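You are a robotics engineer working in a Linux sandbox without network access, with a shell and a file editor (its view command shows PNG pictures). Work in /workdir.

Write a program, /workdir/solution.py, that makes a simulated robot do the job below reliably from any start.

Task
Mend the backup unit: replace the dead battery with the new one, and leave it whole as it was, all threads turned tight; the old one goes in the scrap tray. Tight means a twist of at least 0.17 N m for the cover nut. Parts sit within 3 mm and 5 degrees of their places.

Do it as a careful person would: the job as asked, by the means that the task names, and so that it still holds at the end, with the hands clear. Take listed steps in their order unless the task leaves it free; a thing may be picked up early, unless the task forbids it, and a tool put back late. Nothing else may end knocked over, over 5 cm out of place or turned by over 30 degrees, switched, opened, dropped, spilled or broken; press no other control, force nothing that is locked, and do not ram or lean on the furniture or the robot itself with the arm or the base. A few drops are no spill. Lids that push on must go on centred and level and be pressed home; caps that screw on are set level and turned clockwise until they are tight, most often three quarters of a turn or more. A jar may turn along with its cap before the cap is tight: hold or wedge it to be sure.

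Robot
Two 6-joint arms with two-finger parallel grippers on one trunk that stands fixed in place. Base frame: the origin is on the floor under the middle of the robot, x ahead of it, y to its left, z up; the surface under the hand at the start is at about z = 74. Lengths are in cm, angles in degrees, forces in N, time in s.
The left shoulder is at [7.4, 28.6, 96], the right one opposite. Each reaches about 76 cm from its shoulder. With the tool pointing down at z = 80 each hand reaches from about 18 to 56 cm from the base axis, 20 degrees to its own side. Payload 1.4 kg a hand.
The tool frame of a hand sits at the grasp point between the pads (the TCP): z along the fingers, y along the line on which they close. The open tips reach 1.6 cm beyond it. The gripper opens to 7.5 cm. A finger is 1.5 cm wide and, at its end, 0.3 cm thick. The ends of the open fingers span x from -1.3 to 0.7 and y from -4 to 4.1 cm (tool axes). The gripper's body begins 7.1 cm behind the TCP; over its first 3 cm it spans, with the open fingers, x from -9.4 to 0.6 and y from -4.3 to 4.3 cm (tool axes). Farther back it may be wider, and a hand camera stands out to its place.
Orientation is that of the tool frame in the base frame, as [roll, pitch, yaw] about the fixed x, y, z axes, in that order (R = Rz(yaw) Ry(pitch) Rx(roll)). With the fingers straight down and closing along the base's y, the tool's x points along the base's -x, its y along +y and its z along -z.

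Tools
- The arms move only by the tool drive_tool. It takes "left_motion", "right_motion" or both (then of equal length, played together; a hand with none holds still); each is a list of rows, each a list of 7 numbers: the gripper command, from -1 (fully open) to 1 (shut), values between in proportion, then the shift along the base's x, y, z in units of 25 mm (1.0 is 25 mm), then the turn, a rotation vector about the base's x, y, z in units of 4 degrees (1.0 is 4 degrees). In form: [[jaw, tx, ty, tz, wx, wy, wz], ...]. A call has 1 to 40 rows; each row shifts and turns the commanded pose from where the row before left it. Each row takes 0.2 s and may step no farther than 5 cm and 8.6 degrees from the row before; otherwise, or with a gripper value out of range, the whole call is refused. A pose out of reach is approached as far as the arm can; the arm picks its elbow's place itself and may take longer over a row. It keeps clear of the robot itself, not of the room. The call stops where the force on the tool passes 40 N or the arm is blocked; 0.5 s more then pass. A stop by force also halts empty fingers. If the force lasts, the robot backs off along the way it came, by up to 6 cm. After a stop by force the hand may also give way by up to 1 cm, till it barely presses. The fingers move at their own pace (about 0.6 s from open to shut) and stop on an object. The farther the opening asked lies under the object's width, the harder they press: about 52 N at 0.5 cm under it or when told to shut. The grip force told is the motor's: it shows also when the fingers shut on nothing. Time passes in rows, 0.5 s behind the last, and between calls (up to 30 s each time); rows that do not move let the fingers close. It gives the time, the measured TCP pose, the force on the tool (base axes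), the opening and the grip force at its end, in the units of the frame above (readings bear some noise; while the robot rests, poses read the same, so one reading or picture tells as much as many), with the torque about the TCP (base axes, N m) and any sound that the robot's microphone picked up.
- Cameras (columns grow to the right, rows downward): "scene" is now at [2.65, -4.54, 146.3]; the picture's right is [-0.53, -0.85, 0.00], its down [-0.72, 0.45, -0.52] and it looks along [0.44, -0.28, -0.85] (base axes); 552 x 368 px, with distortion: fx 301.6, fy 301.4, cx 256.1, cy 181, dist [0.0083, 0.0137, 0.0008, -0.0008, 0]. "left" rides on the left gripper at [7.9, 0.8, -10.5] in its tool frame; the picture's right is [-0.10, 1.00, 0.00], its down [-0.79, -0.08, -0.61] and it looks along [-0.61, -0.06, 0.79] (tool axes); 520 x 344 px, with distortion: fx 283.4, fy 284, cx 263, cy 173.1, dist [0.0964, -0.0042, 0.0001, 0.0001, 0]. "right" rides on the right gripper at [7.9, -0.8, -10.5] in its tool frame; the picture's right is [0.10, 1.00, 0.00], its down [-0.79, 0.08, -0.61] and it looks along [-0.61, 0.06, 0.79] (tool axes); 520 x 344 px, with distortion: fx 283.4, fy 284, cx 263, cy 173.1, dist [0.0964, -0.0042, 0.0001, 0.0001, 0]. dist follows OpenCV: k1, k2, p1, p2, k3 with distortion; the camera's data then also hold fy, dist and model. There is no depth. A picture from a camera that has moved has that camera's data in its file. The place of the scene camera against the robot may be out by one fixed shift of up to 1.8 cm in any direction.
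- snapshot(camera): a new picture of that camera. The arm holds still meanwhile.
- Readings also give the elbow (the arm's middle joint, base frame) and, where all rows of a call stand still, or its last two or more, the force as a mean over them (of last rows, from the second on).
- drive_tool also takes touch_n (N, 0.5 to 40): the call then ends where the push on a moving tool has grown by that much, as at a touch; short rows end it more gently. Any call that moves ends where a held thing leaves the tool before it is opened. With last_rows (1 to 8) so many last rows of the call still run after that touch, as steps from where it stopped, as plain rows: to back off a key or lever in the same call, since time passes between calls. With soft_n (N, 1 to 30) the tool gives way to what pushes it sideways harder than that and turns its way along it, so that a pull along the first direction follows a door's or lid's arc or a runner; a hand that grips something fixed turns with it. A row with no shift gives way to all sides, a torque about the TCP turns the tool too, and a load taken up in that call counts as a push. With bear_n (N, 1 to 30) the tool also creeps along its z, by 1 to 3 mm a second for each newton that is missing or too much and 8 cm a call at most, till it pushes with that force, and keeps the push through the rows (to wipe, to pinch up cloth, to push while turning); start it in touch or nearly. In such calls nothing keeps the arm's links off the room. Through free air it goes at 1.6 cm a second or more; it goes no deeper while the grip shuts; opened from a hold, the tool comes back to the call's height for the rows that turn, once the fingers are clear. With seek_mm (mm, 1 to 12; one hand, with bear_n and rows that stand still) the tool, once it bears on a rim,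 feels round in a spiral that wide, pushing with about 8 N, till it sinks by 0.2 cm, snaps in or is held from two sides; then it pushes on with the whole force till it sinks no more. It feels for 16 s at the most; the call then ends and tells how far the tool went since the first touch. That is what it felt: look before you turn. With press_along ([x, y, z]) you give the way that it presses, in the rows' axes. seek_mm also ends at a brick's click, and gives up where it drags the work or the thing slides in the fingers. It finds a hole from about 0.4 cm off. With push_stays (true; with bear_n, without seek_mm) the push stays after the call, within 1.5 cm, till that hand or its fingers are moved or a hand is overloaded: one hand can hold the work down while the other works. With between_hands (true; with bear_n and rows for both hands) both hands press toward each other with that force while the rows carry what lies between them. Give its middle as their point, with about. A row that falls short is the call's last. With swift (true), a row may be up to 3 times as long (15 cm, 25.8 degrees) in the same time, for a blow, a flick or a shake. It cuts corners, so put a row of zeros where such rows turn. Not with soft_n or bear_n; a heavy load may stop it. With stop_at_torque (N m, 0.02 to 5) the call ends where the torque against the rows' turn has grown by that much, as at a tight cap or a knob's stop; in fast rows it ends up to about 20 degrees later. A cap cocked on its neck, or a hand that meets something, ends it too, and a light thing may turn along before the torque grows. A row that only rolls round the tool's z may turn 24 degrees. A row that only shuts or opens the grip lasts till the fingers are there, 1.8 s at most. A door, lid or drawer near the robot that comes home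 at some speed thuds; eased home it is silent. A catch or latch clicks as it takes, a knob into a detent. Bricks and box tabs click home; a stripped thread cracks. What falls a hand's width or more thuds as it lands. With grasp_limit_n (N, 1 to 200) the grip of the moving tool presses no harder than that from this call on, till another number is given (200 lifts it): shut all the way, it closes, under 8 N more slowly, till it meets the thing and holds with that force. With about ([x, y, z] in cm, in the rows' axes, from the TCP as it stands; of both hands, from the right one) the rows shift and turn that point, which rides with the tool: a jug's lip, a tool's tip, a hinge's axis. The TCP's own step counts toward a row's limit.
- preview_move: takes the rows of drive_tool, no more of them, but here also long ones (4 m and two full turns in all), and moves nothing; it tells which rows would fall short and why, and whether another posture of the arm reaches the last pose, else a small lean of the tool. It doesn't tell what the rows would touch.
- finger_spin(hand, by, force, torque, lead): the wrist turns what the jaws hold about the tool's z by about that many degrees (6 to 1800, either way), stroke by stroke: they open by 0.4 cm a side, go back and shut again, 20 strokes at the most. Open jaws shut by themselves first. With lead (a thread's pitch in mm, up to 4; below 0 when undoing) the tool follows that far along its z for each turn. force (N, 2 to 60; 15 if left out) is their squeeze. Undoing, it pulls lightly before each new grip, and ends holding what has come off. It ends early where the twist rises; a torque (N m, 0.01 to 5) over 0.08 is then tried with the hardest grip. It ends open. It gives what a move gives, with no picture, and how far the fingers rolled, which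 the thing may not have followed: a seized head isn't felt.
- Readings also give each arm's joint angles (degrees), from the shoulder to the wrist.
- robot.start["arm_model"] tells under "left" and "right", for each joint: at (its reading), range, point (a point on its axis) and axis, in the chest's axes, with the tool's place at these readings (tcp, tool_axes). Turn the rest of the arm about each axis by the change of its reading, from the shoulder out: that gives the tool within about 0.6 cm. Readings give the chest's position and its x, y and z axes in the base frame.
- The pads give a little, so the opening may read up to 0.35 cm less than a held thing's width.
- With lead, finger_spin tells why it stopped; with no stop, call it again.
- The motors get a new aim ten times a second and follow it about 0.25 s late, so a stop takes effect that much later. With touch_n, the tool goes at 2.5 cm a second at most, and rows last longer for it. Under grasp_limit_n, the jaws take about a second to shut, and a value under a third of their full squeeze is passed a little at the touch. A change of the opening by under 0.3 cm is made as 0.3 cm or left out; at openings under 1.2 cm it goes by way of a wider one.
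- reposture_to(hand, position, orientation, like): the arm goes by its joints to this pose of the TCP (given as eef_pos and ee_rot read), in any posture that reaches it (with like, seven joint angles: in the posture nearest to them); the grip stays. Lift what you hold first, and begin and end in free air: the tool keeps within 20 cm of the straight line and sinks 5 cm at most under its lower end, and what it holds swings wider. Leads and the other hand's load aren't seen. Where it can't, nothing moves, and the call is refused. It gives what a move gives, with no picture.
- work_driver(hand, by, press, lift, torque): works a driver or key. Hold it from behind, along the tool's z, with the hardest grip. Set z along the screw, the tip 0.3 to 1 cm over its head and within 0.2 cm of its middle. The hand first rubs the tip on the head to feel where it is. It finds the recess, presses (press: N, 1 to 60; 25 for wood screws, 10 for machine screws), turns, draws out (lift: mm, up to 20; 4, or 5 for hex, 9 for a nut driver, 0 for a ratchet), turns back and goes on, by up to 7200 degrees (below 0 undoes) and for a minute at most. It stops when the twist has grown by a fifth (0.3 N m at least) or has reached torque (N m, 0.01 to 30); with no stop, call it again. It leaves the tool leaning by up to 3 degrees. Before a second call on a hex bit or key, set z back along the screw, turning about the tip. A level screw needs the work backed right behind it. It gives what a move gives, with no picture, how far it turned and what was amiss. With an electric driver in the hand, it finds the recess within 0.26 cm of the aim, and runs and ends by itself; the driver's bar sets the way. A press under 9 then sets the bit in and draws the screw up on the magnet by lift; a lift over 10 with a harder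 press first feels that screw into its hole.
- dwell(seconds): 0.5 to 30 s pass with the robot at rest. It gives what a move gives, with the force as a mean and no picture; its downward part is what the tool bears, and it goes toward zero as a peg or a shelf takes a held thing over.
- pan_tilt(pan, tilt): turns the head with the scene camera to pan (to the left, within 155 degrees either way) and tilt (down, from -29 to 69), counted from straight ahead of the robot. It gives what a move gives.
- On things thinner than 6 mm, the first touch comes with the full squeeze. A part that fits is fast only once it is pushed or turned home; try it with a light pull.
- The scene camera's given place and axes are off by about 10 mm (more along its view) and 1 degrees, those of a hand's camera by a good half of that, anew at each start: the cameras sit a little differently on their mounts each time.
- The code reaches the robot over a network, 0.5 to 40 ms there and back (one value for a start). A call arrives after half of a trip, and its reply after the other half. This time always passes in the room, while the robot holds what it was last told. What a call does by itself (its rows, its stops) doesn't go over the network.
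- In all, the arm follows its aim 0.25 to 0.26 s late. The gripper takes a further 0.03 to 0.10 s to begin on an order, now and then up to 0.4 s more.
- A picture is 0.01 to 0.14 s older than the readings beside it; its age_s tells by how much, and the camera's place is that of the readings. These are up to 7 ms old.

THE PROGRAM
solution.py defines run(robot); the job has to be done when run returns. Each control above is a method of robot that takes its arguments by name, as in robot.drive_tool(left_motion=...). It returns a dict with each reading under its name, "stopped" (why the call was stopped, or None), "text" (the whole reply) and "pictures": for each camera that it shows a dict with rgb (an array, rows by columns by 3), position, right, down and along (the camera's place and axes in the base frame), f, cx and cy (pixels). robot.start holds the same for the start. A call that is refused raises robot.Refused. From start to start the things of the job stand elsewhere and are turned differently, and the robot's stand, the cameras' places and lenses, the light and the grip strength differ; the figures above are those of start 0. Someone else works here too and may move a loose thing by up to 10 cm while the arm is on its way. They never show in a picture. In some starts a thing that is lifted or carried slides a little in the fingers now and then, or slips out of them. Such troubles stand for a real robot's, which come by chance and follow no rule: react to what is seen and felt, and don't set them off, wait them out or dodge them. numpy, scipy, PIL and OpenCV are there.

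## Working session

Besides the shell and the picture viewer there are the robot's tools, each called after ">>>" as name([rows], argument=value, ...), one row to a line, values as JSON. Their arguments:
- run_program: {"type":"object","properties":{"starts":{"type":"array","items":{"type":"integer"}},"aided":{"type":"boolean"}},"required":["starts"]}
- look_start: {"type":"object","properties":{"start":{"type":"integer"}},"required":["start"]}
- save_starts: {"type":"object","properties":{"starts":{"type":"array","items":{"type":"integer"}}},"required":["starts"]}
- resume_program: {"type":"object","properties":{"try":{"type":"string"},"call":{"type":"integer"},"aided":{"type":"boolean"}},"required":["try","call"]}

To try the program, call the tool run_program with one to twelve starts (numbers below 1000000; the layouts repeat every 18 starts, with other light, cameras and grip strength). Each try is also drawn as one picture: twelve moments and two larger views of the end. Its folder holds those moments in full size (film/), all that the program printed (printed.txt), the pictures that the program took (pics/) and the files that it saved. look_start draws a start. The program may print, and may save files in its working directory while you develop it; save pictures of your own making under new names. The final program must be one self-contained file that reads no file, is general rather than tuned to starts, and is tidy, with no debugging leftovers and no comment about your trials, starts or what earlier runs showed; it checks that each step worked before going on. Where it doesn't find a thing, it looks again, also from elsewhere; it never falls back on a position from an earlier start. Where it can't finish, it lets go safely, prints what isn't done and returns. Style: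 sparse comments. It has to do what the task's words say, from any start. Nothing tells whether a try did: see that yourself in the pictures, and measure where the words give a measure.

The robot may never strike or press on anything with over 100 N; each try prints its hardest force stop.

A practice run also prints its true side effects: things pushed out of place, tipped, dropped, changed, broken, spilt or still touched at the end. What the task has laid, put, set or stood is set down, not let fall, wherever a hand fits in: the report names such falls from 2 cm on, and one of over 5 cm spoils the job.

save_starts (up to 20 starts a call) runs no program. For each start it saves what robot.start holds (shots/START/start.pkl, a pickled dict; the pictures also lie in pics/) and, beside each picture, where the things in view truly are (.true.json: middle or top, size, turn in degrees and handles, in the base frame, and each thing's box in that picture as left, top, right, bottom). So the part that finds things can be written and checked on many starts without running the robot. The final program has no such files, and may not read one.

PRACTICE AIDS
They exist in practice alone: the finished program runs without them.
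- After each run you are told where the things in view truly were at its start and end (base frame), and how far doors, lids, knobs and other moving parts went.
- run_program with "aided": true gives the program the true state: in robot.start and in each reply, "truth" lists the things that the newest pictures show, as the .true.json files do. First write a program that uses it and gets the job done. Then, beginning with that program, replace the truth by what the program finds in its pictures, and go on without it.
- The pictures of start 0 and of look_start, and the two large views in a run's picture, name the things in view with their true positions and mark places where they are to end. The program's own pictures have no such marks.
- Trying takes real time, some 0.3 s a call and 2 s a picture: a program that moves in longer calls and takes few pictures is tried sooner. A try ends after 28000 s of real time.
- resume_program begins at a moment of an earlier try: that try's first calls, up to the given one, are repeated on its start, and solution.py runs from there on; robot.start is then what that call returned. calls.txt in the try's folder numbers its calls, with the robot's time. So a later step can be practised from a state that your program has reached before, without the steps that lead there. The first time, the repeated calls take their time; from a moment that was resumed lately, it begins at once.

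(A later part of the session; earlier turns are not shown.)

```bash
cd /workdir && cat src/a_geometry.py src/f_arm.py
```

```text
"""Replaces the dead battery of the backup unit. Lengths in cm, angles in degrees, forces in N."""
import contextlib
import copy
import functools
import itertools

import cv2
import numpy as np
from scipy.optimize import least_squares
from scipy.spatial.transform import Rotation
import sys; sys.path.insert(0, '/workdir/dev'); from hooks import *  #DEV

TABLE = 74.0
UP = np.array([0.0, 0.0, 1.0])
FLIP = np.diag([-1.0, 1.0, -1.0])


class Trouble(Exception):
    """A step did not work."""


class Elsewhere(Trouble):
    """A thing is not where it was thought to be."""

    def __init__(self, thing):
        super().__init__(f'the {thing.name} is not where it was')
        self.thing = thing


# ---------------------------------------------------------------- geometry

def rot(vector):
    return Rotation.from_rotvec(vector, degrees=True).as_matrix()


def rotvec(R):
    return Rotation.from_matrix(R).as_rotvec(degrees=True)


def about(axis, angle):
    angle = np.radians(angle)
    i, j = (axis + 1) % 3, (axis + 2) % 3
    R = np.zeros(np.shape(angle) + (3, 3))
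    R[..., axis, axis] = 1
    R[..., i, i] = R[..., j, j] = np.cos(angle)
    R[..., j, i] = np.sin(angle)
    R[..., i, j] = -np.sin(angle)
    return R


def rx(angle):
    return about(0, angle)


def ry(angle):
    return about(1, angle)


def rz(angle):
    return about(2, angle)


def down(yaw, lean=0.0):
    """Tool axes with the fingers down, leaning towards the direction yaw."""
    return rz(yaw) @ ry(-np.asarray(lean)) @ FLIP


def pose(R=np.eye(3), p=(0, 0, 0)):
    T = np.zeros(np.broadcast_shapes(np.shape(R)[:-2], np.shape(p)[:-1]) + (4, 4))
    T[..., :3, :3] = R
    T[..., :3, 3] = p
    T[..., 3, 3] = 1
    return T


def standing(x, y, yaw, z=TABLE):
    return pose(rz(yaw), np.stack(np.broadcast_arrays(x, y, z), -1))


def raised(T, height):
    return pose(p=height * UP) @ T


def inv(T):
    R = np.swapaxes(T[..., :3, :3], -1, -2)
    return pose(R, -(R @ T[..., :3, 3:])[..., 0])


def apply(T, points):
    points = np.asarray(points, float)
    shift = T[..., None, :3, 3] if points.ndim > 1 else T[..., :3, 3]
    return points @ np.swapaxes(T[..., :3, :3], -1, -2) + shift


def norm(v):
    return np.linalg.norm(v, axis=-1)


def unit(v):
    return v / np.maximum(norm(v), 1e-9)[..., None]


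def bearing(v):
    return np.degrees(np.arctan2(v[..., 1], v[..., 0]))


def yaw_of(T):
    return bearing(T[..., :2, 0])


def levelled(T):
    return standing(T[0, 3], T[1, 3], yaw_of(T))


def gap(A, B):
    return np.r_[B[:3, 3] - A[:3, 3], rotvec(B[:3, :3] @ A[:3, :3].T)]


def twist(x):
    return pose(rot(x[..., 3:6]), x[..., :3])


def untwist(T):
    return gap(np.eye(4), T)


def shifted(T, d):
    """The pose that lies the gap d from T."""
    return pose(rot(d[..., 3:]) @ T[:3, :3], T[:3, 3] + d[..., :3])


def between(A, B, step, turn):
    d = gap(A, B)
    n = int(max(norm(d[:3]) / step, norm(d[3:]) / turn)) + 1
    return shifted(A, np.arange(1, n + 1)[:, None] / n * d)


def combos(*axes):
    return [a.ravel() for a in np.meshgrid(*axes, indexing='ij')]


# ---------------------------------------------------------------- kinematics

LIMITS = np.array([[-148, 173], [-88, 118], [22, 175], [-87, 87], [2, 178], [-118, 118]], float)
UPPER_ARM, FOREARM, WRIST_LINK = 26.4, np.array([24.5, 0, 6]), 7.4
WRIST_TO_TCP = np.array([4.4, 0, 16.63])


def shoulder(side):
    return np.array([6.0, 30.0 * side, 96.0])


def fk(side, q):
    q = np.moveaxis(np.asarray(q), -1, 0)
    R = rz(-side * q[0])
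    p = shoulder(side) + R @ [2, 0, 0]
    for angle, link in ((q[1], UPPER_ARM * UP), (q[2] - 90, FOREARM), (q[3] - 90, -WRIST_LINK * UP)):
        R = R @ ry(angle)
        p = p + R @ link
    R = R @ rx(side * (q[4] - 90)) @ rz(side * q[5]) @ FLIP
    return pose(R, p + R @ WRIST_TO_TCP)


def ik(side, T):
    """Joint angles for tool poses; the elbow comes out overstretched where they are out of reach."""
    x, y, z = np.moveaxis(T[..., :3, 3] - T[..., :3, :3] @ WRIST_TO_TCP - shoulder(side), -1, 0)
    heading = np.arctan2(y, x)
    M = rz(-np.degrees(heading)) @ T[..., :3, :3] @ FLIP
    pitch = np.arctan2(M[..., 0, 2], M[..., 2, 2])
    r = np.hypot(x, y) - 2 + WRIST_LINK * np.sin(pitch)
    z = z + WRIST_LINK * np.cos(pitch)
    a, b = UPPER_ARM, norm(FOREARM)
    c = (r * r + z * z - a * a - b * b) / (2 * a * b)
    bend = np.arccos(np.clip(c, -1, 1))
    q2 = np.arctan2(r, z) - np.arctan2(b * np.sin(bend), a + b * np.cos(bend))
    q3 = bend + np.arctan2(FOREARM[2], FOREARM[0]) - np.maximum(c - 1, 0)
    q5 = np.pi / 2 - side * np.arcsin(np.clip(M[..., 1, 2], -1, 1))
    q6 = side * np.arctan2(M[..., 1, 0], M[..., 1, 1])
    return np.degrees(np.stack([-side * heading, q2, q3, pitch + np.pi - q2 - q3, q5, q6], -1))


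def slack(q):
    return np.minimum(q - LIMITS[:, 0], LIMITS[:, 1] - q).min(-1)


def jacobian(side, q, point=(0, 0, 0)):
    T = fk(side, np.vstack([q, q + 1e-3 * np.eye(6)])) @ pose(p=point)
    return 1e3 * np.array([gap(T[0], U) for U in T[1:]]).T


def rising(side, q):
    """Joint angles that take the tool straight up from q, 2 cm at a time, with the wrist kept still."""
    path = [q]
    for _ in range(13):
        J = jacobian(side, path[-1])[:3, :3]
        step = np.linalg.solve(J.T @ J + 0.002 * np.eye(3), 2 * J[2])
        path.append(np.clip(path[-1] + [*step, 0, 0, 0], LIMITS[:, 0] + 2, LIMITS[:, 1] - 2))


def eased(rows):
    """Fractions of a way that takes so many rows at full speed, starting and ending gently."""
    k = np.arange(1, int(rows) + 4)
    speed = np.minimum(k, k[::-1]).clip(0, 3)
    return np.cumsum(speed) / speed.sum()


def paced(side, corners):
    """Rows along a chain of joint angles."""
    corners = np.array(corners)
    rows = np.maximum(np.abs(np.diff(corners, axis=0)).max(1) / 7, norm(np.diff(fk(side, corners)[:, :3, 3], axis=0)) / 3.5)
    at = np.r_[0, np.cumsum(rows)]
    return np.transpose([np.interp(at[-1] * eased(at[-1]), at, q) for q in corners.T])


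# ---------------------------------------------------------------- the arms

FRICTION = np.array([0.23, 0.88, 0.58, 0.5, 0.45, 0.32])  # how far a motor trails its command
PLAY = np.array([0.16, 0.07, 0.03, 0.07, 0.08, 0.08])  # how far a link trails its motor
STIFFNESS = np.repeat([146, 18], 3)  # N cm per degree
ROW_UNITS = np.repeat([2.5, 4], 3)


class Link:
    """The robot and its latest readings."""

    def __init__(self, robot):
        self.robot, self.readings = robot, dict(robot.start)
        note_call(robot.start); DEV['calls'] = 0  #DEV

    def call(self, name, **arguments):
        try:
            reply = getattr(self.robot, name)(**arguments)
        except self.robot.Refused as refusal:
            raise Trouble(f'{name} was refused ({refusal})') from refusal
        self.readings.update(reply)
        note_call(reply)  #DEV
        return reply


class Arm:
    """A soft arm. Joint angles and poses are calibrated ones; commands allow for friction and load."""

    def __init__(self, link, name):
        self.link, self.name, self.side = link, name, 1 if name == 'left' else -1
        self.offset, self.play, self.base = np.zeros(6), np.zeros(6), np.eye(4)
        self.mount, self.mount_fit, self.jaw = None, -1.0, -1.0
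        self.load, self.hold, self.weight = None, None, 0.0
        self.lag = np.r_[np.zeros(6), FRICTION]  # the error of the commanded pose, and the joints' friction
        self.doubt = np.diag(0.07 * self.lag) ** 2
        self._read()
        self._rebase()

    def _rebase(self):
        """Rows only tell changes to the robot's command; takes it to be the measured pose now."""
        self.aim, self.aim_q, self.heading = fk(self.side, self.raw), self.raw, np.zeros(6)
        self.lag[:6] = self.doubt[:6] = self.doubt[:, :6] = 0
        self.doubt[:6, :6] = np.diag(np.repeat([0.25, 0.4], 3)) ** 2

    def restart(self):
        self._rebase()
        self.link.call('reposture_to', hand=self.name, position=self.reading('eef_pos').tolist(),
                       orientation=self.reading('ee_rot').tolist(), like=self.reading('joint angles').tolist())
        self._read()

    def reading(self, key):
        return np.array(self.link.readings[f'{self.name}_{key}'])

    def _read(self):
        q, scale = np.delete(self.reading('joint angles'), 2), np.repeat([200, 33], 3)
        T = pose(Rotation.from_euler('xyz', self.reading('ee_rot'), degrees=True).as_matrix(), self.reading('eef_pos'))
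        J = scale[:, None] * jacobian(self.side, q)
        self.raw = q + np.linalg.solve(J.T @ J + 1100 * np.eye(6), J.T @ (scale * gap(fk(self.side, q), T)))

    def fk(self, q):
        return self.base @ fk(self.side, q)

    def ik(self, T):
        return ik(self.side, inv(self.base) @ T)

    def room(self, T):
        return slack(self.ik(T) - self.offset)

    @property
    def q(self):
        return self.raw + self.offset + self.play

    @property
    def T(self):
        return self.fk(self.q)

    @property
    def width(self):
        return float(self.reading('width'))

    def _send(self, aims, **options):
        rows = []
        for T in aims:
            for U in between(self.aim, T, *((14, 25.5) if options.get('swift') else (4.9, 8.5))):
                row = (gap(self.aim, U) / ROW_UNITS).round(2)
                rows.append([self.jaw, *row.tolist()])
                self.aim = shifted(self.aim, row * ROW_UNITS)
        for i in range(0, len(rows), 40):
            reply = self.link.call('drive_tool', **{self.name + '_motion': rows[i:i + 40]}, **options)
            self._read()
            keep('moves3', dict(call=DEV['calls'], arm=self.name, raw=self.raw, aim=self.aim, aim_q=self.aim_q, heading=self.heading, weight=self.weight, mode=DEV.get('mode'), F=self.reading('contact_force'), M=self.reading('torque'), lag=self.lag.copy(), width=self.width, stopped=reply['stopped'], rows=len(rows) - i))  #DEV
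            if reply['stopped']:
                log('STOPPED', reply['stopped'])  #DEV
                self._rebase()
                return False
        return True

    def _rubbing(self, q):
        """The way and the share in which each joint's friction acts; the shoulder's grows with the reach."""
        reach = norm((apply(fk(self.side, q), -WRIST_TO_TCP) - shoulder(self.side))[:2])
        return self.heading * [1, 0.1 + reach / 44, 1, 1, 1, 1]

    def follow(self, path, free=True, push=0.0, shove=(0, 0, 0), opening=None, **options):
        """Goes through joint angles, pushing down or shoving with that force if met. Free moves teach the lag."""
        start = at = turned_at = self.q
        aims = []
        if opening is not None:
            self.jaw, aims = float(np.clip(1 - opening / 3.75, -1, 1)), [self.aim]
        for q in path:
            go = np.abs(q - at) > 0.06
            turned_at = np.where(go & (np.sign(q - at) != self.heading), at, turned_at)
            self.heading, at = np.where(go, np.sign(q - at), self.heading), np.where(go, q, at)
            self.aim_q = np.where(go, q - self.offset + self.heading * PLAY + self._rubbing(q) * self.lag[6:], self.aim_q)
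            sag = ((self.weight - push) * UP + shove) @ np.degrees(jacobian(self.side, q)[:3]) / STIFFNESS
            aims.append(shifted(fk(self.side, np.clip(self.aim_q + sag, *LIMITS.T)), self.lag[:6]))
        DEV['mode'] = dict(free=free, push=push, n=len(path), options=options, start=start - self.offset, at=at - self.offset, turned_at=turned_at - self.offset)  #DEV
        arrived = self._send(aims, **options)
        self.play = np.clip(turned_at - self.raw - self.offset, -PLAY, PLAY)
        if arrived and free and not push:
            miss = gap(self.T, self.fk(at))
            if norm(miss[:3]) > 3.5 or norm(miss[3:]) > 7:
                log('SHORT', self.q - at)  #DEV
                self.restart()
                return False
            self._learn((at != start) & ((self.q - turned_at) * self.heading > np.where(turned_at == start, 0.02, 2.5)))
        return arrived

    def _learn(self, moved):
        """A Kalman step on the lag, from the joints that have come to rest behind their command."""
        self.doubt += np.diag(np.r_[np.repeat([0.013, 0.06], 3), 0.01 * FRICTION]) ** 2
        if moved.any():
            spread, rubbing = np.linalg.pinv(jacobian(self.side, self.raw), 1e-3), self._rubbing(self.raw)
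            H = np.c_[spread, np.diag(rubbing)][moved]
            miss = (self.aim_q - self.raw - rubbing * self.lag[6:])[moved]
            S = H @ self.doubt @ H.T + np.diag(0.12 * (0.3 + FRICTION[moved])) ** 2 + 0.003 * H[:, :3] @ H[:, :3].T
            K = self.doubt @ H.T @ np.linalg.inv(S * max(1, miss @ np.linalg.solve(S, miss) / 12))
            self.lag, self.doubt = self.lag + K @ miss, self.doubt - K @ H @ self.doubt
            self.aim_q = self.aim_q - spread @ K[:6] @ miss

    def line(self, T, step=2.5, **options):
        end, d = self.ik(T), gap(self.T, T)
        if slack(end - self.offset) < -4:
            raise Trouble(f'the {self.name} arm does not reach')
        shares = eased(max(norm(d[:3]), np.abs(end - self.q).max() / 3) / step)
        return self.follow(self.ik(shifted(self.T, shares[:, None] * d)), **options)

    def nudge(self, T, point=(0, 0, 0), tolerance=(0.05, 0.05, 0.1, 0.6, 0.6, 0.4), **options):
        """A fine step towards T with those joints that are worth unsticking."""
        J = jacobian(self.side, self.q, point) / np.array(tolerance)[:, None]
        miss = gap(self.T @ pose(p=point), T @ pose(p=point)) / tolerance

        def step(use):
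            dq = np.linalg.lstsq(J * use, miss, rcond=None)[0]
            return dq * (np.abs(dq) > 0.07)

        def cost(dq):
            scatter = (dq != 0) * np.where(np.sign(dq) == self.heading, 0.05, 0.12) * (0.4 + FRICTION)
            return ((J @ dq - miss) ** 2).sum() + ((J * scatter) ** 2).sum()

        return self.follow([self.q + min(map(step, itertools.product((0, 1), repeat=6)), key=cost)], **options)

    def settle(self, T, within):
        for _ in range(4):
            miss = norm(gap(self.T, T)[:3])
            if miss > 0.5:
                self.line(T, step=1)
            elif miss > within:
                self.nudge(T)

    def relax(self):
        """Brings the command to where the arm is, so that it stays there when it lets go."""
        self.heading, self.aim_q = np.zeros(6), self.raw
        self.follow([self.q], free=False)

    def grip(self, opening, **options):
        self.follow([], free=False, opening=opening, **options)

    def points(self):
        """Points on the hand and on what it holds, in tool axes."""
        points = hand_with_fingers(self.width)
        return np.vstack([points, apply(inv(self.hold.T), self.load.points)]) if self.load else points

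    def links(self):
        """Convex sets of points round the upper arm, the forearm and the hand."""
        cube = np.transpose(combos(*[(-5.5, 5.5)] * 3))
        joints = shoulder(self.side), self.reading('elbow'), apply(self.T, [-4.4, 0, -24])
        return [np.vstack([a + cube, b + cube]) for a, b in zip(joints, joints[1:])] + [apply(self.T, self.points())]

    def _snapshot(self):
        return View(self.link.call('snapshot', camera=self.name)['pictures'][self.name])

    def find_mount(self):
        """Measures how the camera sits on the hand."""
        self.grip(5.5)
        view = self._snapshot()
        match = view.fit_fingers(self.width, inv(view.camera) @ fk(self.side, self.raw))
        log('mount', match.fit, untwist(inv(inv(view.camera) @ fk(self.side, self.raw)) @ match.T))  #DEV
        if match.fit > self.mount_fit:
            self.mount, self.mount_fit = match.T, match.fit

    def look(self):
        view = self._snapshot()
        view.camera = self.T @ inv(self.mount)
        view.hide_fingers(self.width, self.mount)
        keep_view(view, self.name, self.link.readings, mount=self.mount, raw=self.raw, offset=self.offset, heading=self.heading, play=self.play, base=self.base)  #DEV
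        return view
```

```bash
cd /workdir && cat src/g_plan.py src/d_parts.py
```

```text
# ---------------------------------------------------------------- planning

HOVER = 4.0


class Leg:
    """One carry: which arm takes the thing how, and where it puts it."""

    def __init__(self, arm, grip, start, target, final, cost):
        self.arm, self.grip, self.start, self.target, self.final, self.cost = arm, grip, start, target, final, cost

    def claim(self, thing):
        """Points that the hand and the thing take up at either end."""
        points = np.vstack([apply(self.grip.T, hand_with_fingers(self.grip.opening)), thing.points])
        return np.vstack([apply(self.start, points), apply(self.target, points)])


class Terrain:
    """What a hand that moves one thing has to keep clear of, and where the thing may be put."""

    def __init__(self, bare, clutter, placed, claims=()):
        built = heights(placed)
        layer = np.maximum(built, clutter)
        self.wide, self.tight = grown(layer, 1.5), grown(layer, 0.5)
        self.bare = bare & (built == 0)
        self.ceiling = np.full(layer.shape, 50, 'f4')
        for P in claims:
            np.minimum.at(self.ceiling, cells(P), P[:, 2] - TABLE)
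        self.ceiling = -grown(-self.ceiling, 2.5)

    def crowding(self, T, opening, graze=np.inf):
        """The cost of the things near each tool pose T; graze is that of fingers that might touch them."""
        clear, fingers = clearance(self.wide, T, HAND), clearance(self.tight, T, finger_points(opening + 1))
        return np.where(clear > 0.9, 1 / np.maximum(clear, 0.9), np.inf) + np.where(fingers < 0.1, graze, 0)

    def effort(self, arm, T, opening, lift, graze=np.inf):
        """The cost of each tool pose T; infinite where it or the lift from it is out of reach or blocked."""
        room = np.minimum(arm.room(T), arm.room(raised(T, lift)))
        cost = np.where(room > 3, 25 / np.maximum(room, 3), np.inf)
        cost[room > 3] += self.crowding(T[room > 3], opening, graze)
        return cost

    def ease(self, arms, grips, places):
        """How well the best of the grips can be had on a thing at each of the places; it goes on below zero."""
        best = np.full(len(places), -200.0)
        for arm, grip in itertools.product(arms, grips):
            T = places @ grip.T
            room = np.minimum(arm.room(T), arm.room(raised(T, HOVER))).clip(None, 20) - grip.cost
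            k = np.flatnonzero(room > best)
            k = k[self.crowding(T[k], grip.opening) < np.inf]
            best[k] = room[k]
        return best

    def margin(self, thing, places):
        """How far the thing keeps within the bare table at each of the places."""
        return depth_in(self.bare)[cells(apply(places.astype('f4'), thing.points))].min(-1)

    def spots(self, thing):
        """Poses in which the thing can lie on bare table, and their costs."""
        corners = apply(thing.rest, thing.shape.blocks().reshape(-1, 3))
        low, high = corners.min(0), corners.max(0)
        x, y = combos(*(np.linspace(a, b, int((b - a) / 2) + 2) for a, b in zip(low[:2], high[:2])))
        margin = depth_in(self.bare & (self.ceiling > high[2] + 1))
        i, j = 3 * np.array(np.nonzero(margin[:156:3, ::3] > 1.8))
        k, yaw = combos(np.arange(len(i)), np.arange(0, 360, 15))
        T = standing(XS[i[k]], YS[j[k]], yaw)
        least = margin[cells(apply(T.astype('f4'), np.c_[x, y, 0 * x]))].min(1)
        return T[least > 1.8] @ thing.rest, 6 / least[least > 1.8].clip(0, 6)


def tray_margin(T):
    """How far a battery with the pose T in the tray keeps from its walls."""
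    return ([7.2, 9.2] - np.abs(apply(T, DEAD.blocks()[0])[..., :2])).min((-1, -2))


def tray_spots(tray):
    T = standing(*combos(np.arange(-4, 4.1), np.arange(-6, 6.1), np.arange(0, 360, 10)), 0.4)
    T = T[tray_margin(T) > 1.6]
    return tray @ T, 6 / tray_margin(T)


def plan_route(arms, terrain, thing, goals, goal_costs, seated=None, relay=True, held=None):
    """The cheapest carries that bring the thing to one of the goals, by way of the table if need be.

    A goal in the unit comes with the terrain `seated`. With held = (arm, grip) the thing is in that hand."""
    def efforts(ways, places, within=None, graze=0):
        ground, *limits = (within, thing.lift, graze) if within else (terrain, HOVER)
        return np.array([ground.effort(arm, places @ grip.T, grip.opening, *limits) for arm, grip in ways])

    ways = [(arm, grip) for arm in arms for grip in thing.grips]
    extra = np.array([grip.cost for _, grip in ways])
    if held:
        first, first_cost = [held], np.zeros((1, 1))
    else:
        cost = extra + efforts(ways, thing.T[None], (thing.inside or thing.astray) and terrain, 8 * thing.astray)[:, 0]
        first, first_cost = list(itertools.compress(ways, cost < np.inf)), cost[cost < np.inf, None]
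    if not first or not len(goals):
        return []
    cost = first_cost + efforts(first, goals, seated) + goal_costs
    i, goal = np.unravel_index(cost.argmin(), cost.shape)
    best, least = [Leg(*first[i], thing.T, goals[goal], True, cost[i, goal])], cost[i, goal]
    if relay and least > 7:
        spots, spot_costs = terrain.spots(thing)
        if len(spots):
            table, first_table = efforts(ways, spots), efforts(first, spots)
            ends, onward, stages = goals, efforts(ways, goals, seated) + goal_costs, []
            for _ in range(2):
                total = table + (onward.min(1) + extra + 3)[:, None]
                stages.insert(0, (total.argmin(0), onward.argmin(1), ends))
                value = total.min(0) + spot_costs
                cost = first_cost + first_table + value
                i, spot = np.unravel_index(cost.argmin(), cost.shape)
                if cost[i, spot] < least:
                    least = cost[i, spot]
                    best = [Leg(*first[i], thing.T, spots[spot], False, least)]
                    for way_at, end_of, places in stages:
                        way = way_at[spot]
                        spot = end_of[way]
                        best.append(Leg(*ways[way], best[-1].target, places[spot], places is goals, least))
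                ends, onward = spots, table + value
    return best if least < np.inf else []


def plan_slide(arms, arm, terrain, battery):
    """Where the tool best slides the battery that it pinches, and where the battery then stands."""
    length, way, turn = combos((2, 4, 7, 10, 13), np.arange(0, 360, 20), np.arange(-45, 46, 15))
    move, cost = length[:, None] * rz(way)[:, :, 0], length / 8 + np.abs(turn) / 30
    margin, room = min(1.5, terrain.margin(battery, battery.T)), min(3, arm.room(arm.T))
    for share in (0.25, 0.5, 0.75, 1):
        T = pose(rz(share * turn) @ arm.T[:3, :3], arm.T[:3, 3] + share * move)
        places = T @ inv(arm.T) @ battery.T
        cost += terrain.crowding(T, 6) / 4
        cost[(arm.room(T) < room) | (terrain.margin(battery, places) < margin)] = np.inf
    cost += terrain.effort(arm, T, 7.5, HOVER + 1) / 4
    k = np.flatnonzero(cost < np.inf)
    if len(k):
        i = k[np.argmin(cost[k] - terrain.ease(arms, battery.grips, places[k]))]
        return T[i], places[i]


def pushed(point, way, length, at_corner):
    """How a battery moves when slippery fingers push on that point, square to its face or to their own back."""
    T = np.eye(4)
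    for _ in range(8):
        force = rz(way - at_corner * yaw_of(T))[:2, 0]
        lever = point[0] * force[1] - point[1] * force[0]
        step = length / 8 / (24 + lever ** 2)
        T = T @ standing(*24 * step * force, np.degrees(step * lever), 0)
    return T


@functools.cache
def possible_pushes():
    """Pushes with shut fingers in a battery's frame: costs, first and last tool poses, and its own last poses."""
    def overlap(T):
        return ([4.85, 2.15, 5.2] - np.abs(apply(T, np.vstack([HAND, finger_points(0, 8)])))).min(-1).max(-1)

    leans, found = (36, 44, 52, 60, 68, 76), []
    touches = [((x, -2.15, 2.5), 90, False) for x in (-3.6, 0, 3.6)]
    touches += [((-4.85, y, z), 0, False) for y in (-1.2, 0, 1.2) for z in (2.5, 4)]
    touches += [((-4.85, -2.15 * k, 3.2), way * k, True) for way in (15, 25, 35, 45, 60, 75) for k in (-1, 1)]
    for (point, way, at_corner), length in itertools.product(touches, (2.5, 4, 6, 9)):
        turn, lean, roll = combos((-90, 90), leans, [0]) if at_corner else combos(range(-70, 71, 10), leans, (-90, -50, 0, 50, 90))
        R = down(way + turn, lean) @ rz(roll - at_corner * turn)
        touch = pose(R, point - (R @ [0.6, 0, -0.2] if at_corner else R @ [0, 0, 1.6] + rz(way) @ [0.5, 0, 0]))
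        after = pushed(point, way, length, at_corner)
        start, end = pose(p=rz(way) @ [-1.6, 0, 0]) @ touch, pose(p=apply(after, point) - point) @ touch
        good = (overlap(start) < -0.8) & (np.maximum(overlap(touch), overlap(inv(after) @ end)) < 0.05)
        cost = length / 4 + (0.5 + np.abs(turn) / 80 + np.abs(roll) / 240) * (not at_corner)
        for half in (pose(), pose(rz(180))):
            found += [(cost[i], half @ start[i], half @ end[i], half @ after @ half) for i in np.flatnonzero(good)]
    return [np.array(column) for column in zip(*found)]


def pushes(arm, terrain, battery, place):
    """The pushes that the arm can give a battery at that place: cost, arm, start, end and outcome."""
    cost, *poses = possible_pushes()
    start, end, after = place @ np.array(poses)
    cost = cost + terrain.effort(arm, start, 0, HOVER + 1) / 4
    k = np.flatnonzero(cost < np.inf)
    cost[k] += terrain.effort(arm, end[k], 0, HOVER) / 4 + np.where(terrain.margin(battery, after[k]) > 0.7, 0, np.inf)
    return [(cost[i], arm, start[i], end[i], after[i]) for i in np.flatnonzero(cost < np.inf)]


def plan_push(arms, terrain, battery):
    """The first of a few pushes that bring a battery well within reach; gives arm, start, end and outcome."""
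    chains = [(0, None, battery.T)]
    for _ in range(4):
        longer = [(cost + more, first or push, push[-1]) for (cost, first, place), arm in itertools.product(chains, arms)
                  for more, *push in pushes(arm, terrain, battery, place)]
        if not longer:
            break
        longer.sort(key=lambda chain: -chain[0])
        chains = list({(*np.round(c[2][:2, 3] / 1.2), round(yaw_of(c[2]) / 6)): c for c in longer}.values())
        costs, places = np.array([chain[0] for chain in chains]), np.array([chain[2] for chain in chains])
        farther = pose(p=unit(places[:, :3, 3] * [1, 1, 0])) @ places
        ease = np.minimum(*(terrain.ease(arms, battery.grips + PINCHES, T) for T in (places, farther)))
        order = np.argsort(costs - ease.clip(None, 10))
        if ease[order[0]] > 3:
            return chains[order[0]][1]
        chains = [chains[i] for i in order[:16]]
    raise Trouble(f'the {battery.name} is out of reach')


class Stroke:
    """How an arm works a nut: its grip, and the tool's yaws at either end of a stroke and where it has most room."""

    def __init__(self, arm, grip, low, high, best):
        self.arm, self.grip, self.low, self.high, self.best = arm, grip, low, high, best
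        self.axis = None

    def at(self, yaw):
        return self.axis @ pose(rz(yaw)) @ self.grip.T

    def yaw(self):
        return self.low + (yaw_of(inv(self.axis) @ self.arm.T @ inv(self.grip.T)) - self.low + 60) % 360 - 60

    def turn(self, end, step, **options):
        """Turns the tool about the nut's axis to the yaw `end`."""
        start = self.yaw()
        yaws = start + (end - start) * eased(abs(end - start) / step)
        return self.arm.follow(self.arm.ik(self.at(yaws)), swift=True, **options)

    def let_go(self):
        self.arm.relax()
        self.arm.grip(self.grip.opening)


def plan_stroke(ways, terrain, nut, seat):
    found, yaws = [], np.arange(-360, 360, 5)
    for arm, grip in ways:
        T = seat @ pose(rz(yaws)) @ grip.T
        room = np.minimum(arm.room(T), arm.room(raised(T, 2)))
        free = np.isfinite(terrain.effort(arm, T, grip.opening, nut.lift, 0)) & (room > 7)
        for bend in (62, 52, 44, 36):
            good = free & (arm.ik(raised(T, 1))[:, 2] > bend)
            run = max((r[good[r]] for r in np.split(np.arange(len(yaws)), np.flatnonzero(~good))), key=len)
            if len(run) > 8:
                trim = max(0, len(run) - 43) // 2
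                run = run[trim:len(run) - trim]
                low, high, best = yaws[[run[0], run[-1], run[3 + room[run[3:]].argmax()]]]
                cost = 600 / (high - low) + abs(grip.lean - 15) / 20 + (62 - bend) / 8
                found.append((cost, Stroke(arm, grip, low, high, best)))
    if not found:
        raise Trouble(f'no arm can turn the {nut.name}')
    return min(found, key=lambda f: f[0])[1]


# ---------------------------------------------------------------- the parts
# The unit's frame: origin on the table under its middle, x along it, its label towards -y.

BEIGE, CREAM, WHITE, STEEL = (170, 172, 152), (218, 215, 170), (190, 190, 185), (150, 150, 150)
GREY, DARK, BLACK, HOLE = (75, 75, 78), (45, 45, 48), (38, 38, 38), (10, 10, 10)
ORANGE, RED, YELLOW, BLUE = (200, 115, 40), (150, 40, 40), (175, 150, 25), (45, 55, 105)
GREEN, BOARD, CASING, CORROSION = (60, 140, 80), (25, 55, 35), (44, 44, 44), (130, 150, 130)
STUDS = [(-7.2, -3.1), (7.2, -3.1)]
STUD_TOP, COVER_TOP, PITCH = 9.9, 8.8, 0.08


def case_shape():
    s = Shape(step=0.4)
    for k, (x, y) in zip((-1, 1), STUDS):
        s.box((-10, 10), (6.5 * k, 6.23 * k), (0.5, 4), GREY).box((10 * k, 9.73 * k), (-6.5, 6.5), (0.5, 4), GREY)
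        s.cylinder(x, y, 0.25, (0.8, 7.5), GREY, 0).cylinder(x, y, 0.25, (7.5, STUD_TOP), STEEL, 0.5)
        for y, out in ((-4.42, -1), (0.02, 1)):
            s.box((4.93 * k, 5.26 * k), (y + 0.33 * out, y - 1.2 * out), (0.8, 2.9), DARK, step=0.3)
            s.box((3.73 * k, 5.26 * k), (y + 0.33 * out, y), (0.8, 2.9), DARK, step=0.3)
        s.box((1.8 * k, 1.57 * k), (1.9, 3.3), (1.3, 5), WHITE, step=0.25)
        s.box((-1.8, 1.8), (2.6 + 0.7 * k, 2.6 + 0.47 * k), (1.3, 5), WHITE, step=0.25)
    s.box((-10, 10), (-6.5, 6.5), (0.5, 0.8), GREY, weight=0).box((-8.8, 8.8), (0.58, 5.65), (1.26, 1.3), BOARD)
    s.box((-8.5, -4.52), (1.6, 5.2), (1.3, 3.77), GREY)
    s.box((-7.56, -5.45), (1.33, 5.48), (1.3, 4), YELLOW, 0.3, step=0.3)
    for x, y in ((5, 4.4), (6.6, 4.4), (8, 2.4)):
        s.cylinder(x, y, 0.58, (1.3, 3.12), BLUE, step=0.3)
    return s


def cover_shape():
    s = Shape((0, 0, 4), 0.4).box((-10, 10), (-6.5, 6.5), (4, COVER_TOP), BEIGE)
    printed = (COVER_TOP, COVER_TOP + 0.01)
    for x in -8 + 0.801 * np.arange(20):
        s.box((x, x + 0.28), (2.83, 5.42), printed, BLACK, step=0.6)
    s.box((-3.51, 3.51), (-5.3, -2.29), printed, CREAM)
    return s.box((-3.16, 3.16), (-0.77, 0.77), (8.86, 10.96), BLACK, 0.2, step=0.25)


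def nut_shape():
    s = Shape(step=0.2).cylinder(0, 0, 1.2, (0.42, 1.58), BLACK).cylinder(0, 0, 0.75, (0, 0.42), BLACK, 0)
    return s.cylinder(0, 0, 0.28, (1.58, 1.59), HOLE, step=0.15)


def bar_shape():
    s = Shape((0, -3.1, 6)).box((-8.2, 8.2), (-3.99, -2.21), (6, 6.47), ORANGE)
    for x, y in STUDS:
        s.cylinder(x, y, 0.34, (6.47, 6.48), BLACK, step=0.15)
    return s.box((-2.9, 2.9), (-3.8, -2.4), (6.47, 8.38), ORANGE, 0.35)


def bridge_shape():
    s = Shape((0, 2.6, 4.2), 0.25).box((-1.8, 1.8), (1.83, 3.47), (5.08, 8.13), RED, 0.28)
    s.box((-1.2, 1.2), (2.5, 2.7), (4.2, 5.08), YELLOW, weight=0)
    return s.box((-1.2, 1.2), (-0.07, 1.83), (6.6, 6.93), RED).box((-4.2, 4.2), (-1.38, -0.07), (6.58, 6.93), RED, 0.06)


def battery_shape(dead):
    s = Shape().box((-4.85, 4.85), (-2.15, 2.15), (0, 5.2), CASING)
    s.box((-2, 2), (-1.7, 0.3), (5.2, 5.21), ORANGE if dead else GREEN).box((2.85, 4.25), (0.8, 1.9), (5.2, 5.34), RED)
    for k in (-1, 1):
        s.box((3.25 * k, 3.87 * k), (1, 1.84), (5.22, 5.6), STEEL, weight=0.5)
        if dead:
            s.box((2.3 * k, 4.2 * k), (-0.5, 1.3), (5.2, 5.21), CORROSION, weight=0)
    s.box((-4.28, 4.28), (-2.16, -2.15), (0.77, 3), STEEL if dead else WHITE)
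    return s.box((-4.28, 4.28), (-2.16, -2.15), (3, 4.18), GREY if dead else GREEN)


def tray_shape():
    s = Shape(step=0.5).box((-7.5, 7.5), (-9.5, 9.5), (0, 0.4), RED, weight=0)
    for k in (-1, 1):
        s.box((-7.5, 7.5), (9.5 * k, 9.2 * k), (0, 3.5), RED).box((7.5 * k, 7.2 * k), (-9.5, 9.5), (0, 3.5), RED)
    return s


CASE, COVER, NUT, BAR, BRIDGE = case_shape(), cover_shape(), nut_shape(), bar_shape(), bridge_shape()
DEAD, NEW, TRAY = battery_shape(dead=True), battery_shape(dead=False), tray_shape()
SHELL = Shape(step=0.4).box((-10, 10), (-6.5, 6.5), (0.5, 4), GREY).plus(COVER, (0, 0, 4))
CLOSED = SHELL.plus(NUT, (*STUDS[0], COVER_TOP)).plus(NUT, (*STUDS[1], COVER_TOP))


class Grip:
    """The tool's pose on a part."""

    def __init__(self, point, yaw, lean, width, cost=0.0):
        self.T, self.lean = pose(down(yaw, lean), point), lean
        self.width, self.opening, self.askew = width, min(width + 2.2, 7.5), 0
        self.cost = cost + abs(lean - 8) / 25 + max(0, lean - 40) / 4

    def turned(self, angle):
        grip = copy.copy(self)
        grip.T = pose(rz(angle)) @ self.T
        return grip


class Thing:
    def __init__(self, name, shape, weight=0.0, seat=(0, 0, 0), grips=(), lift=0.0, entry=0.0, rest=np.eye(4)):
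        self.name, self.shape, self.weight, self.grips = name, shape, weight, list(grips)
        self.seat, self.rest = pose(p=seat), rest  # its pose in the unit, and when lying on a table
        self.lift, self.entry = lift, entry  # heights over the seat: clear of its guides, meeting them
        self.T, self.claims = None, []
        self.inside, self.astray = False, False  # astray: it has fallen and may lie anyhow
        corners = shape.blocks().reshape(-1, 3)
        low, high = corners.min(0), corners.max(0)
        self.points = np.transpose(combos(*np.linspace(low, high, 7).T[:2], [low[2]]))

    def shun(self, grip):
        """Makes a grip that failed, and those like it, a later choice."""
        for other in self.grips:
            other.cost += 3 * (norm(gap(other.T, grip.T) / np.repeat([1.2, 20], 3)) < 1)


def make_nut(name, stud):
    grips = [Grip((0, 0, 2.05), 0, lean, 2.3) for lean in (0, 8, 15, 22, 30, 38)]
    return Thing(name, NUT, 0.1, (*stud, COVER_TOP), grips, lift=4, entry=STUD_TOP - COVER_TOP)


def make_cover():
    leans = range(-8, 41, 8)
    grips = [Grip((0, 0, 6.75), yaw, lean, 1.55) for yaw in (0, 180) for lean in leans]
    grips += [Grip((0, 0, 6.6), yaw, lean, 6.3, cost=2) for yaw in (90, 270) for lean in leans]
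    return Thing('cover', COVER, 2.0, (0, 0, 4), grips, lift=7, entry=1.4)


def make_bar():
    leans = range(-8, 41, 8)
    grips = [Grip((0, 0, 2.65), yaw, lean, 1.35, cost=1.5) for yaw in (0, 180) for lean in leans]
    grips += [Grip((0, 0, 2.5), yaw, lean, 5.6) for yaw in (90, 270) for lean in leans]
    return Thing('clamp bar', BAR, 0.3, (0, -3.1, 6), grips, lift=5.2, entry=STUD_TOP - 6)


def make_bridge():
    grips = [Grip((0, 0, 3.6), yaw, lean, 3.55, cost) for yaw, cost in ((90, 0), (270, 3)) for lean in range(-24, 41, 8)]
    return Thing('contact bridge', BRIDGE, 0.3, (0, 2.6, 4.2), grips, lift=4, entry=0.8,
                 rest=pose(rx(32), (0, 0, 0.05)))


def make_battery(name, shape):
    grips = [Grip((x, 0, 4.4), yaw, lean, 4.3, abs(x) / 2)
             for x in (-3, -1.5, 0, 1.5, 3) for yaw in (0, 180) for lean in (-8, 0, 10, 20, 30, 40, 48, 55, 60)]
    return Thing(name, shape, 5.5, (0, -2.2, 0.8), grips, lift=6, entry=2.1)


def pinch(end, askew, lean):
    """A grip askew on one end of a battery, good enough to slide it along."""
    slant = np.radians(abs(askew))
    depth = 4.3 * np.sin(slant) + 1.6
    width = 4.3 * np.cos(slant) + depth * np.tan(slant)
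    side = 1 if askew > 0 else -1
    point = [-4.85, 2.15 * side, 4.9] + rz(askew) @ [1.6 - 1.6 * np.sin(np.radians(lean)), -side * width / 2, 0]
    grip = Grip(point, askew, lean, width, abs(askew) / 15).turned(end)
    grip.opening, grip.askew = 7.5, askew
    return grip


PINCHES = [pinch(*p) for p in itertools.product((0, 180), (-34, -26, -14, 0, 14, 26, 34), (35, 45, 52, 57, 62))]
```

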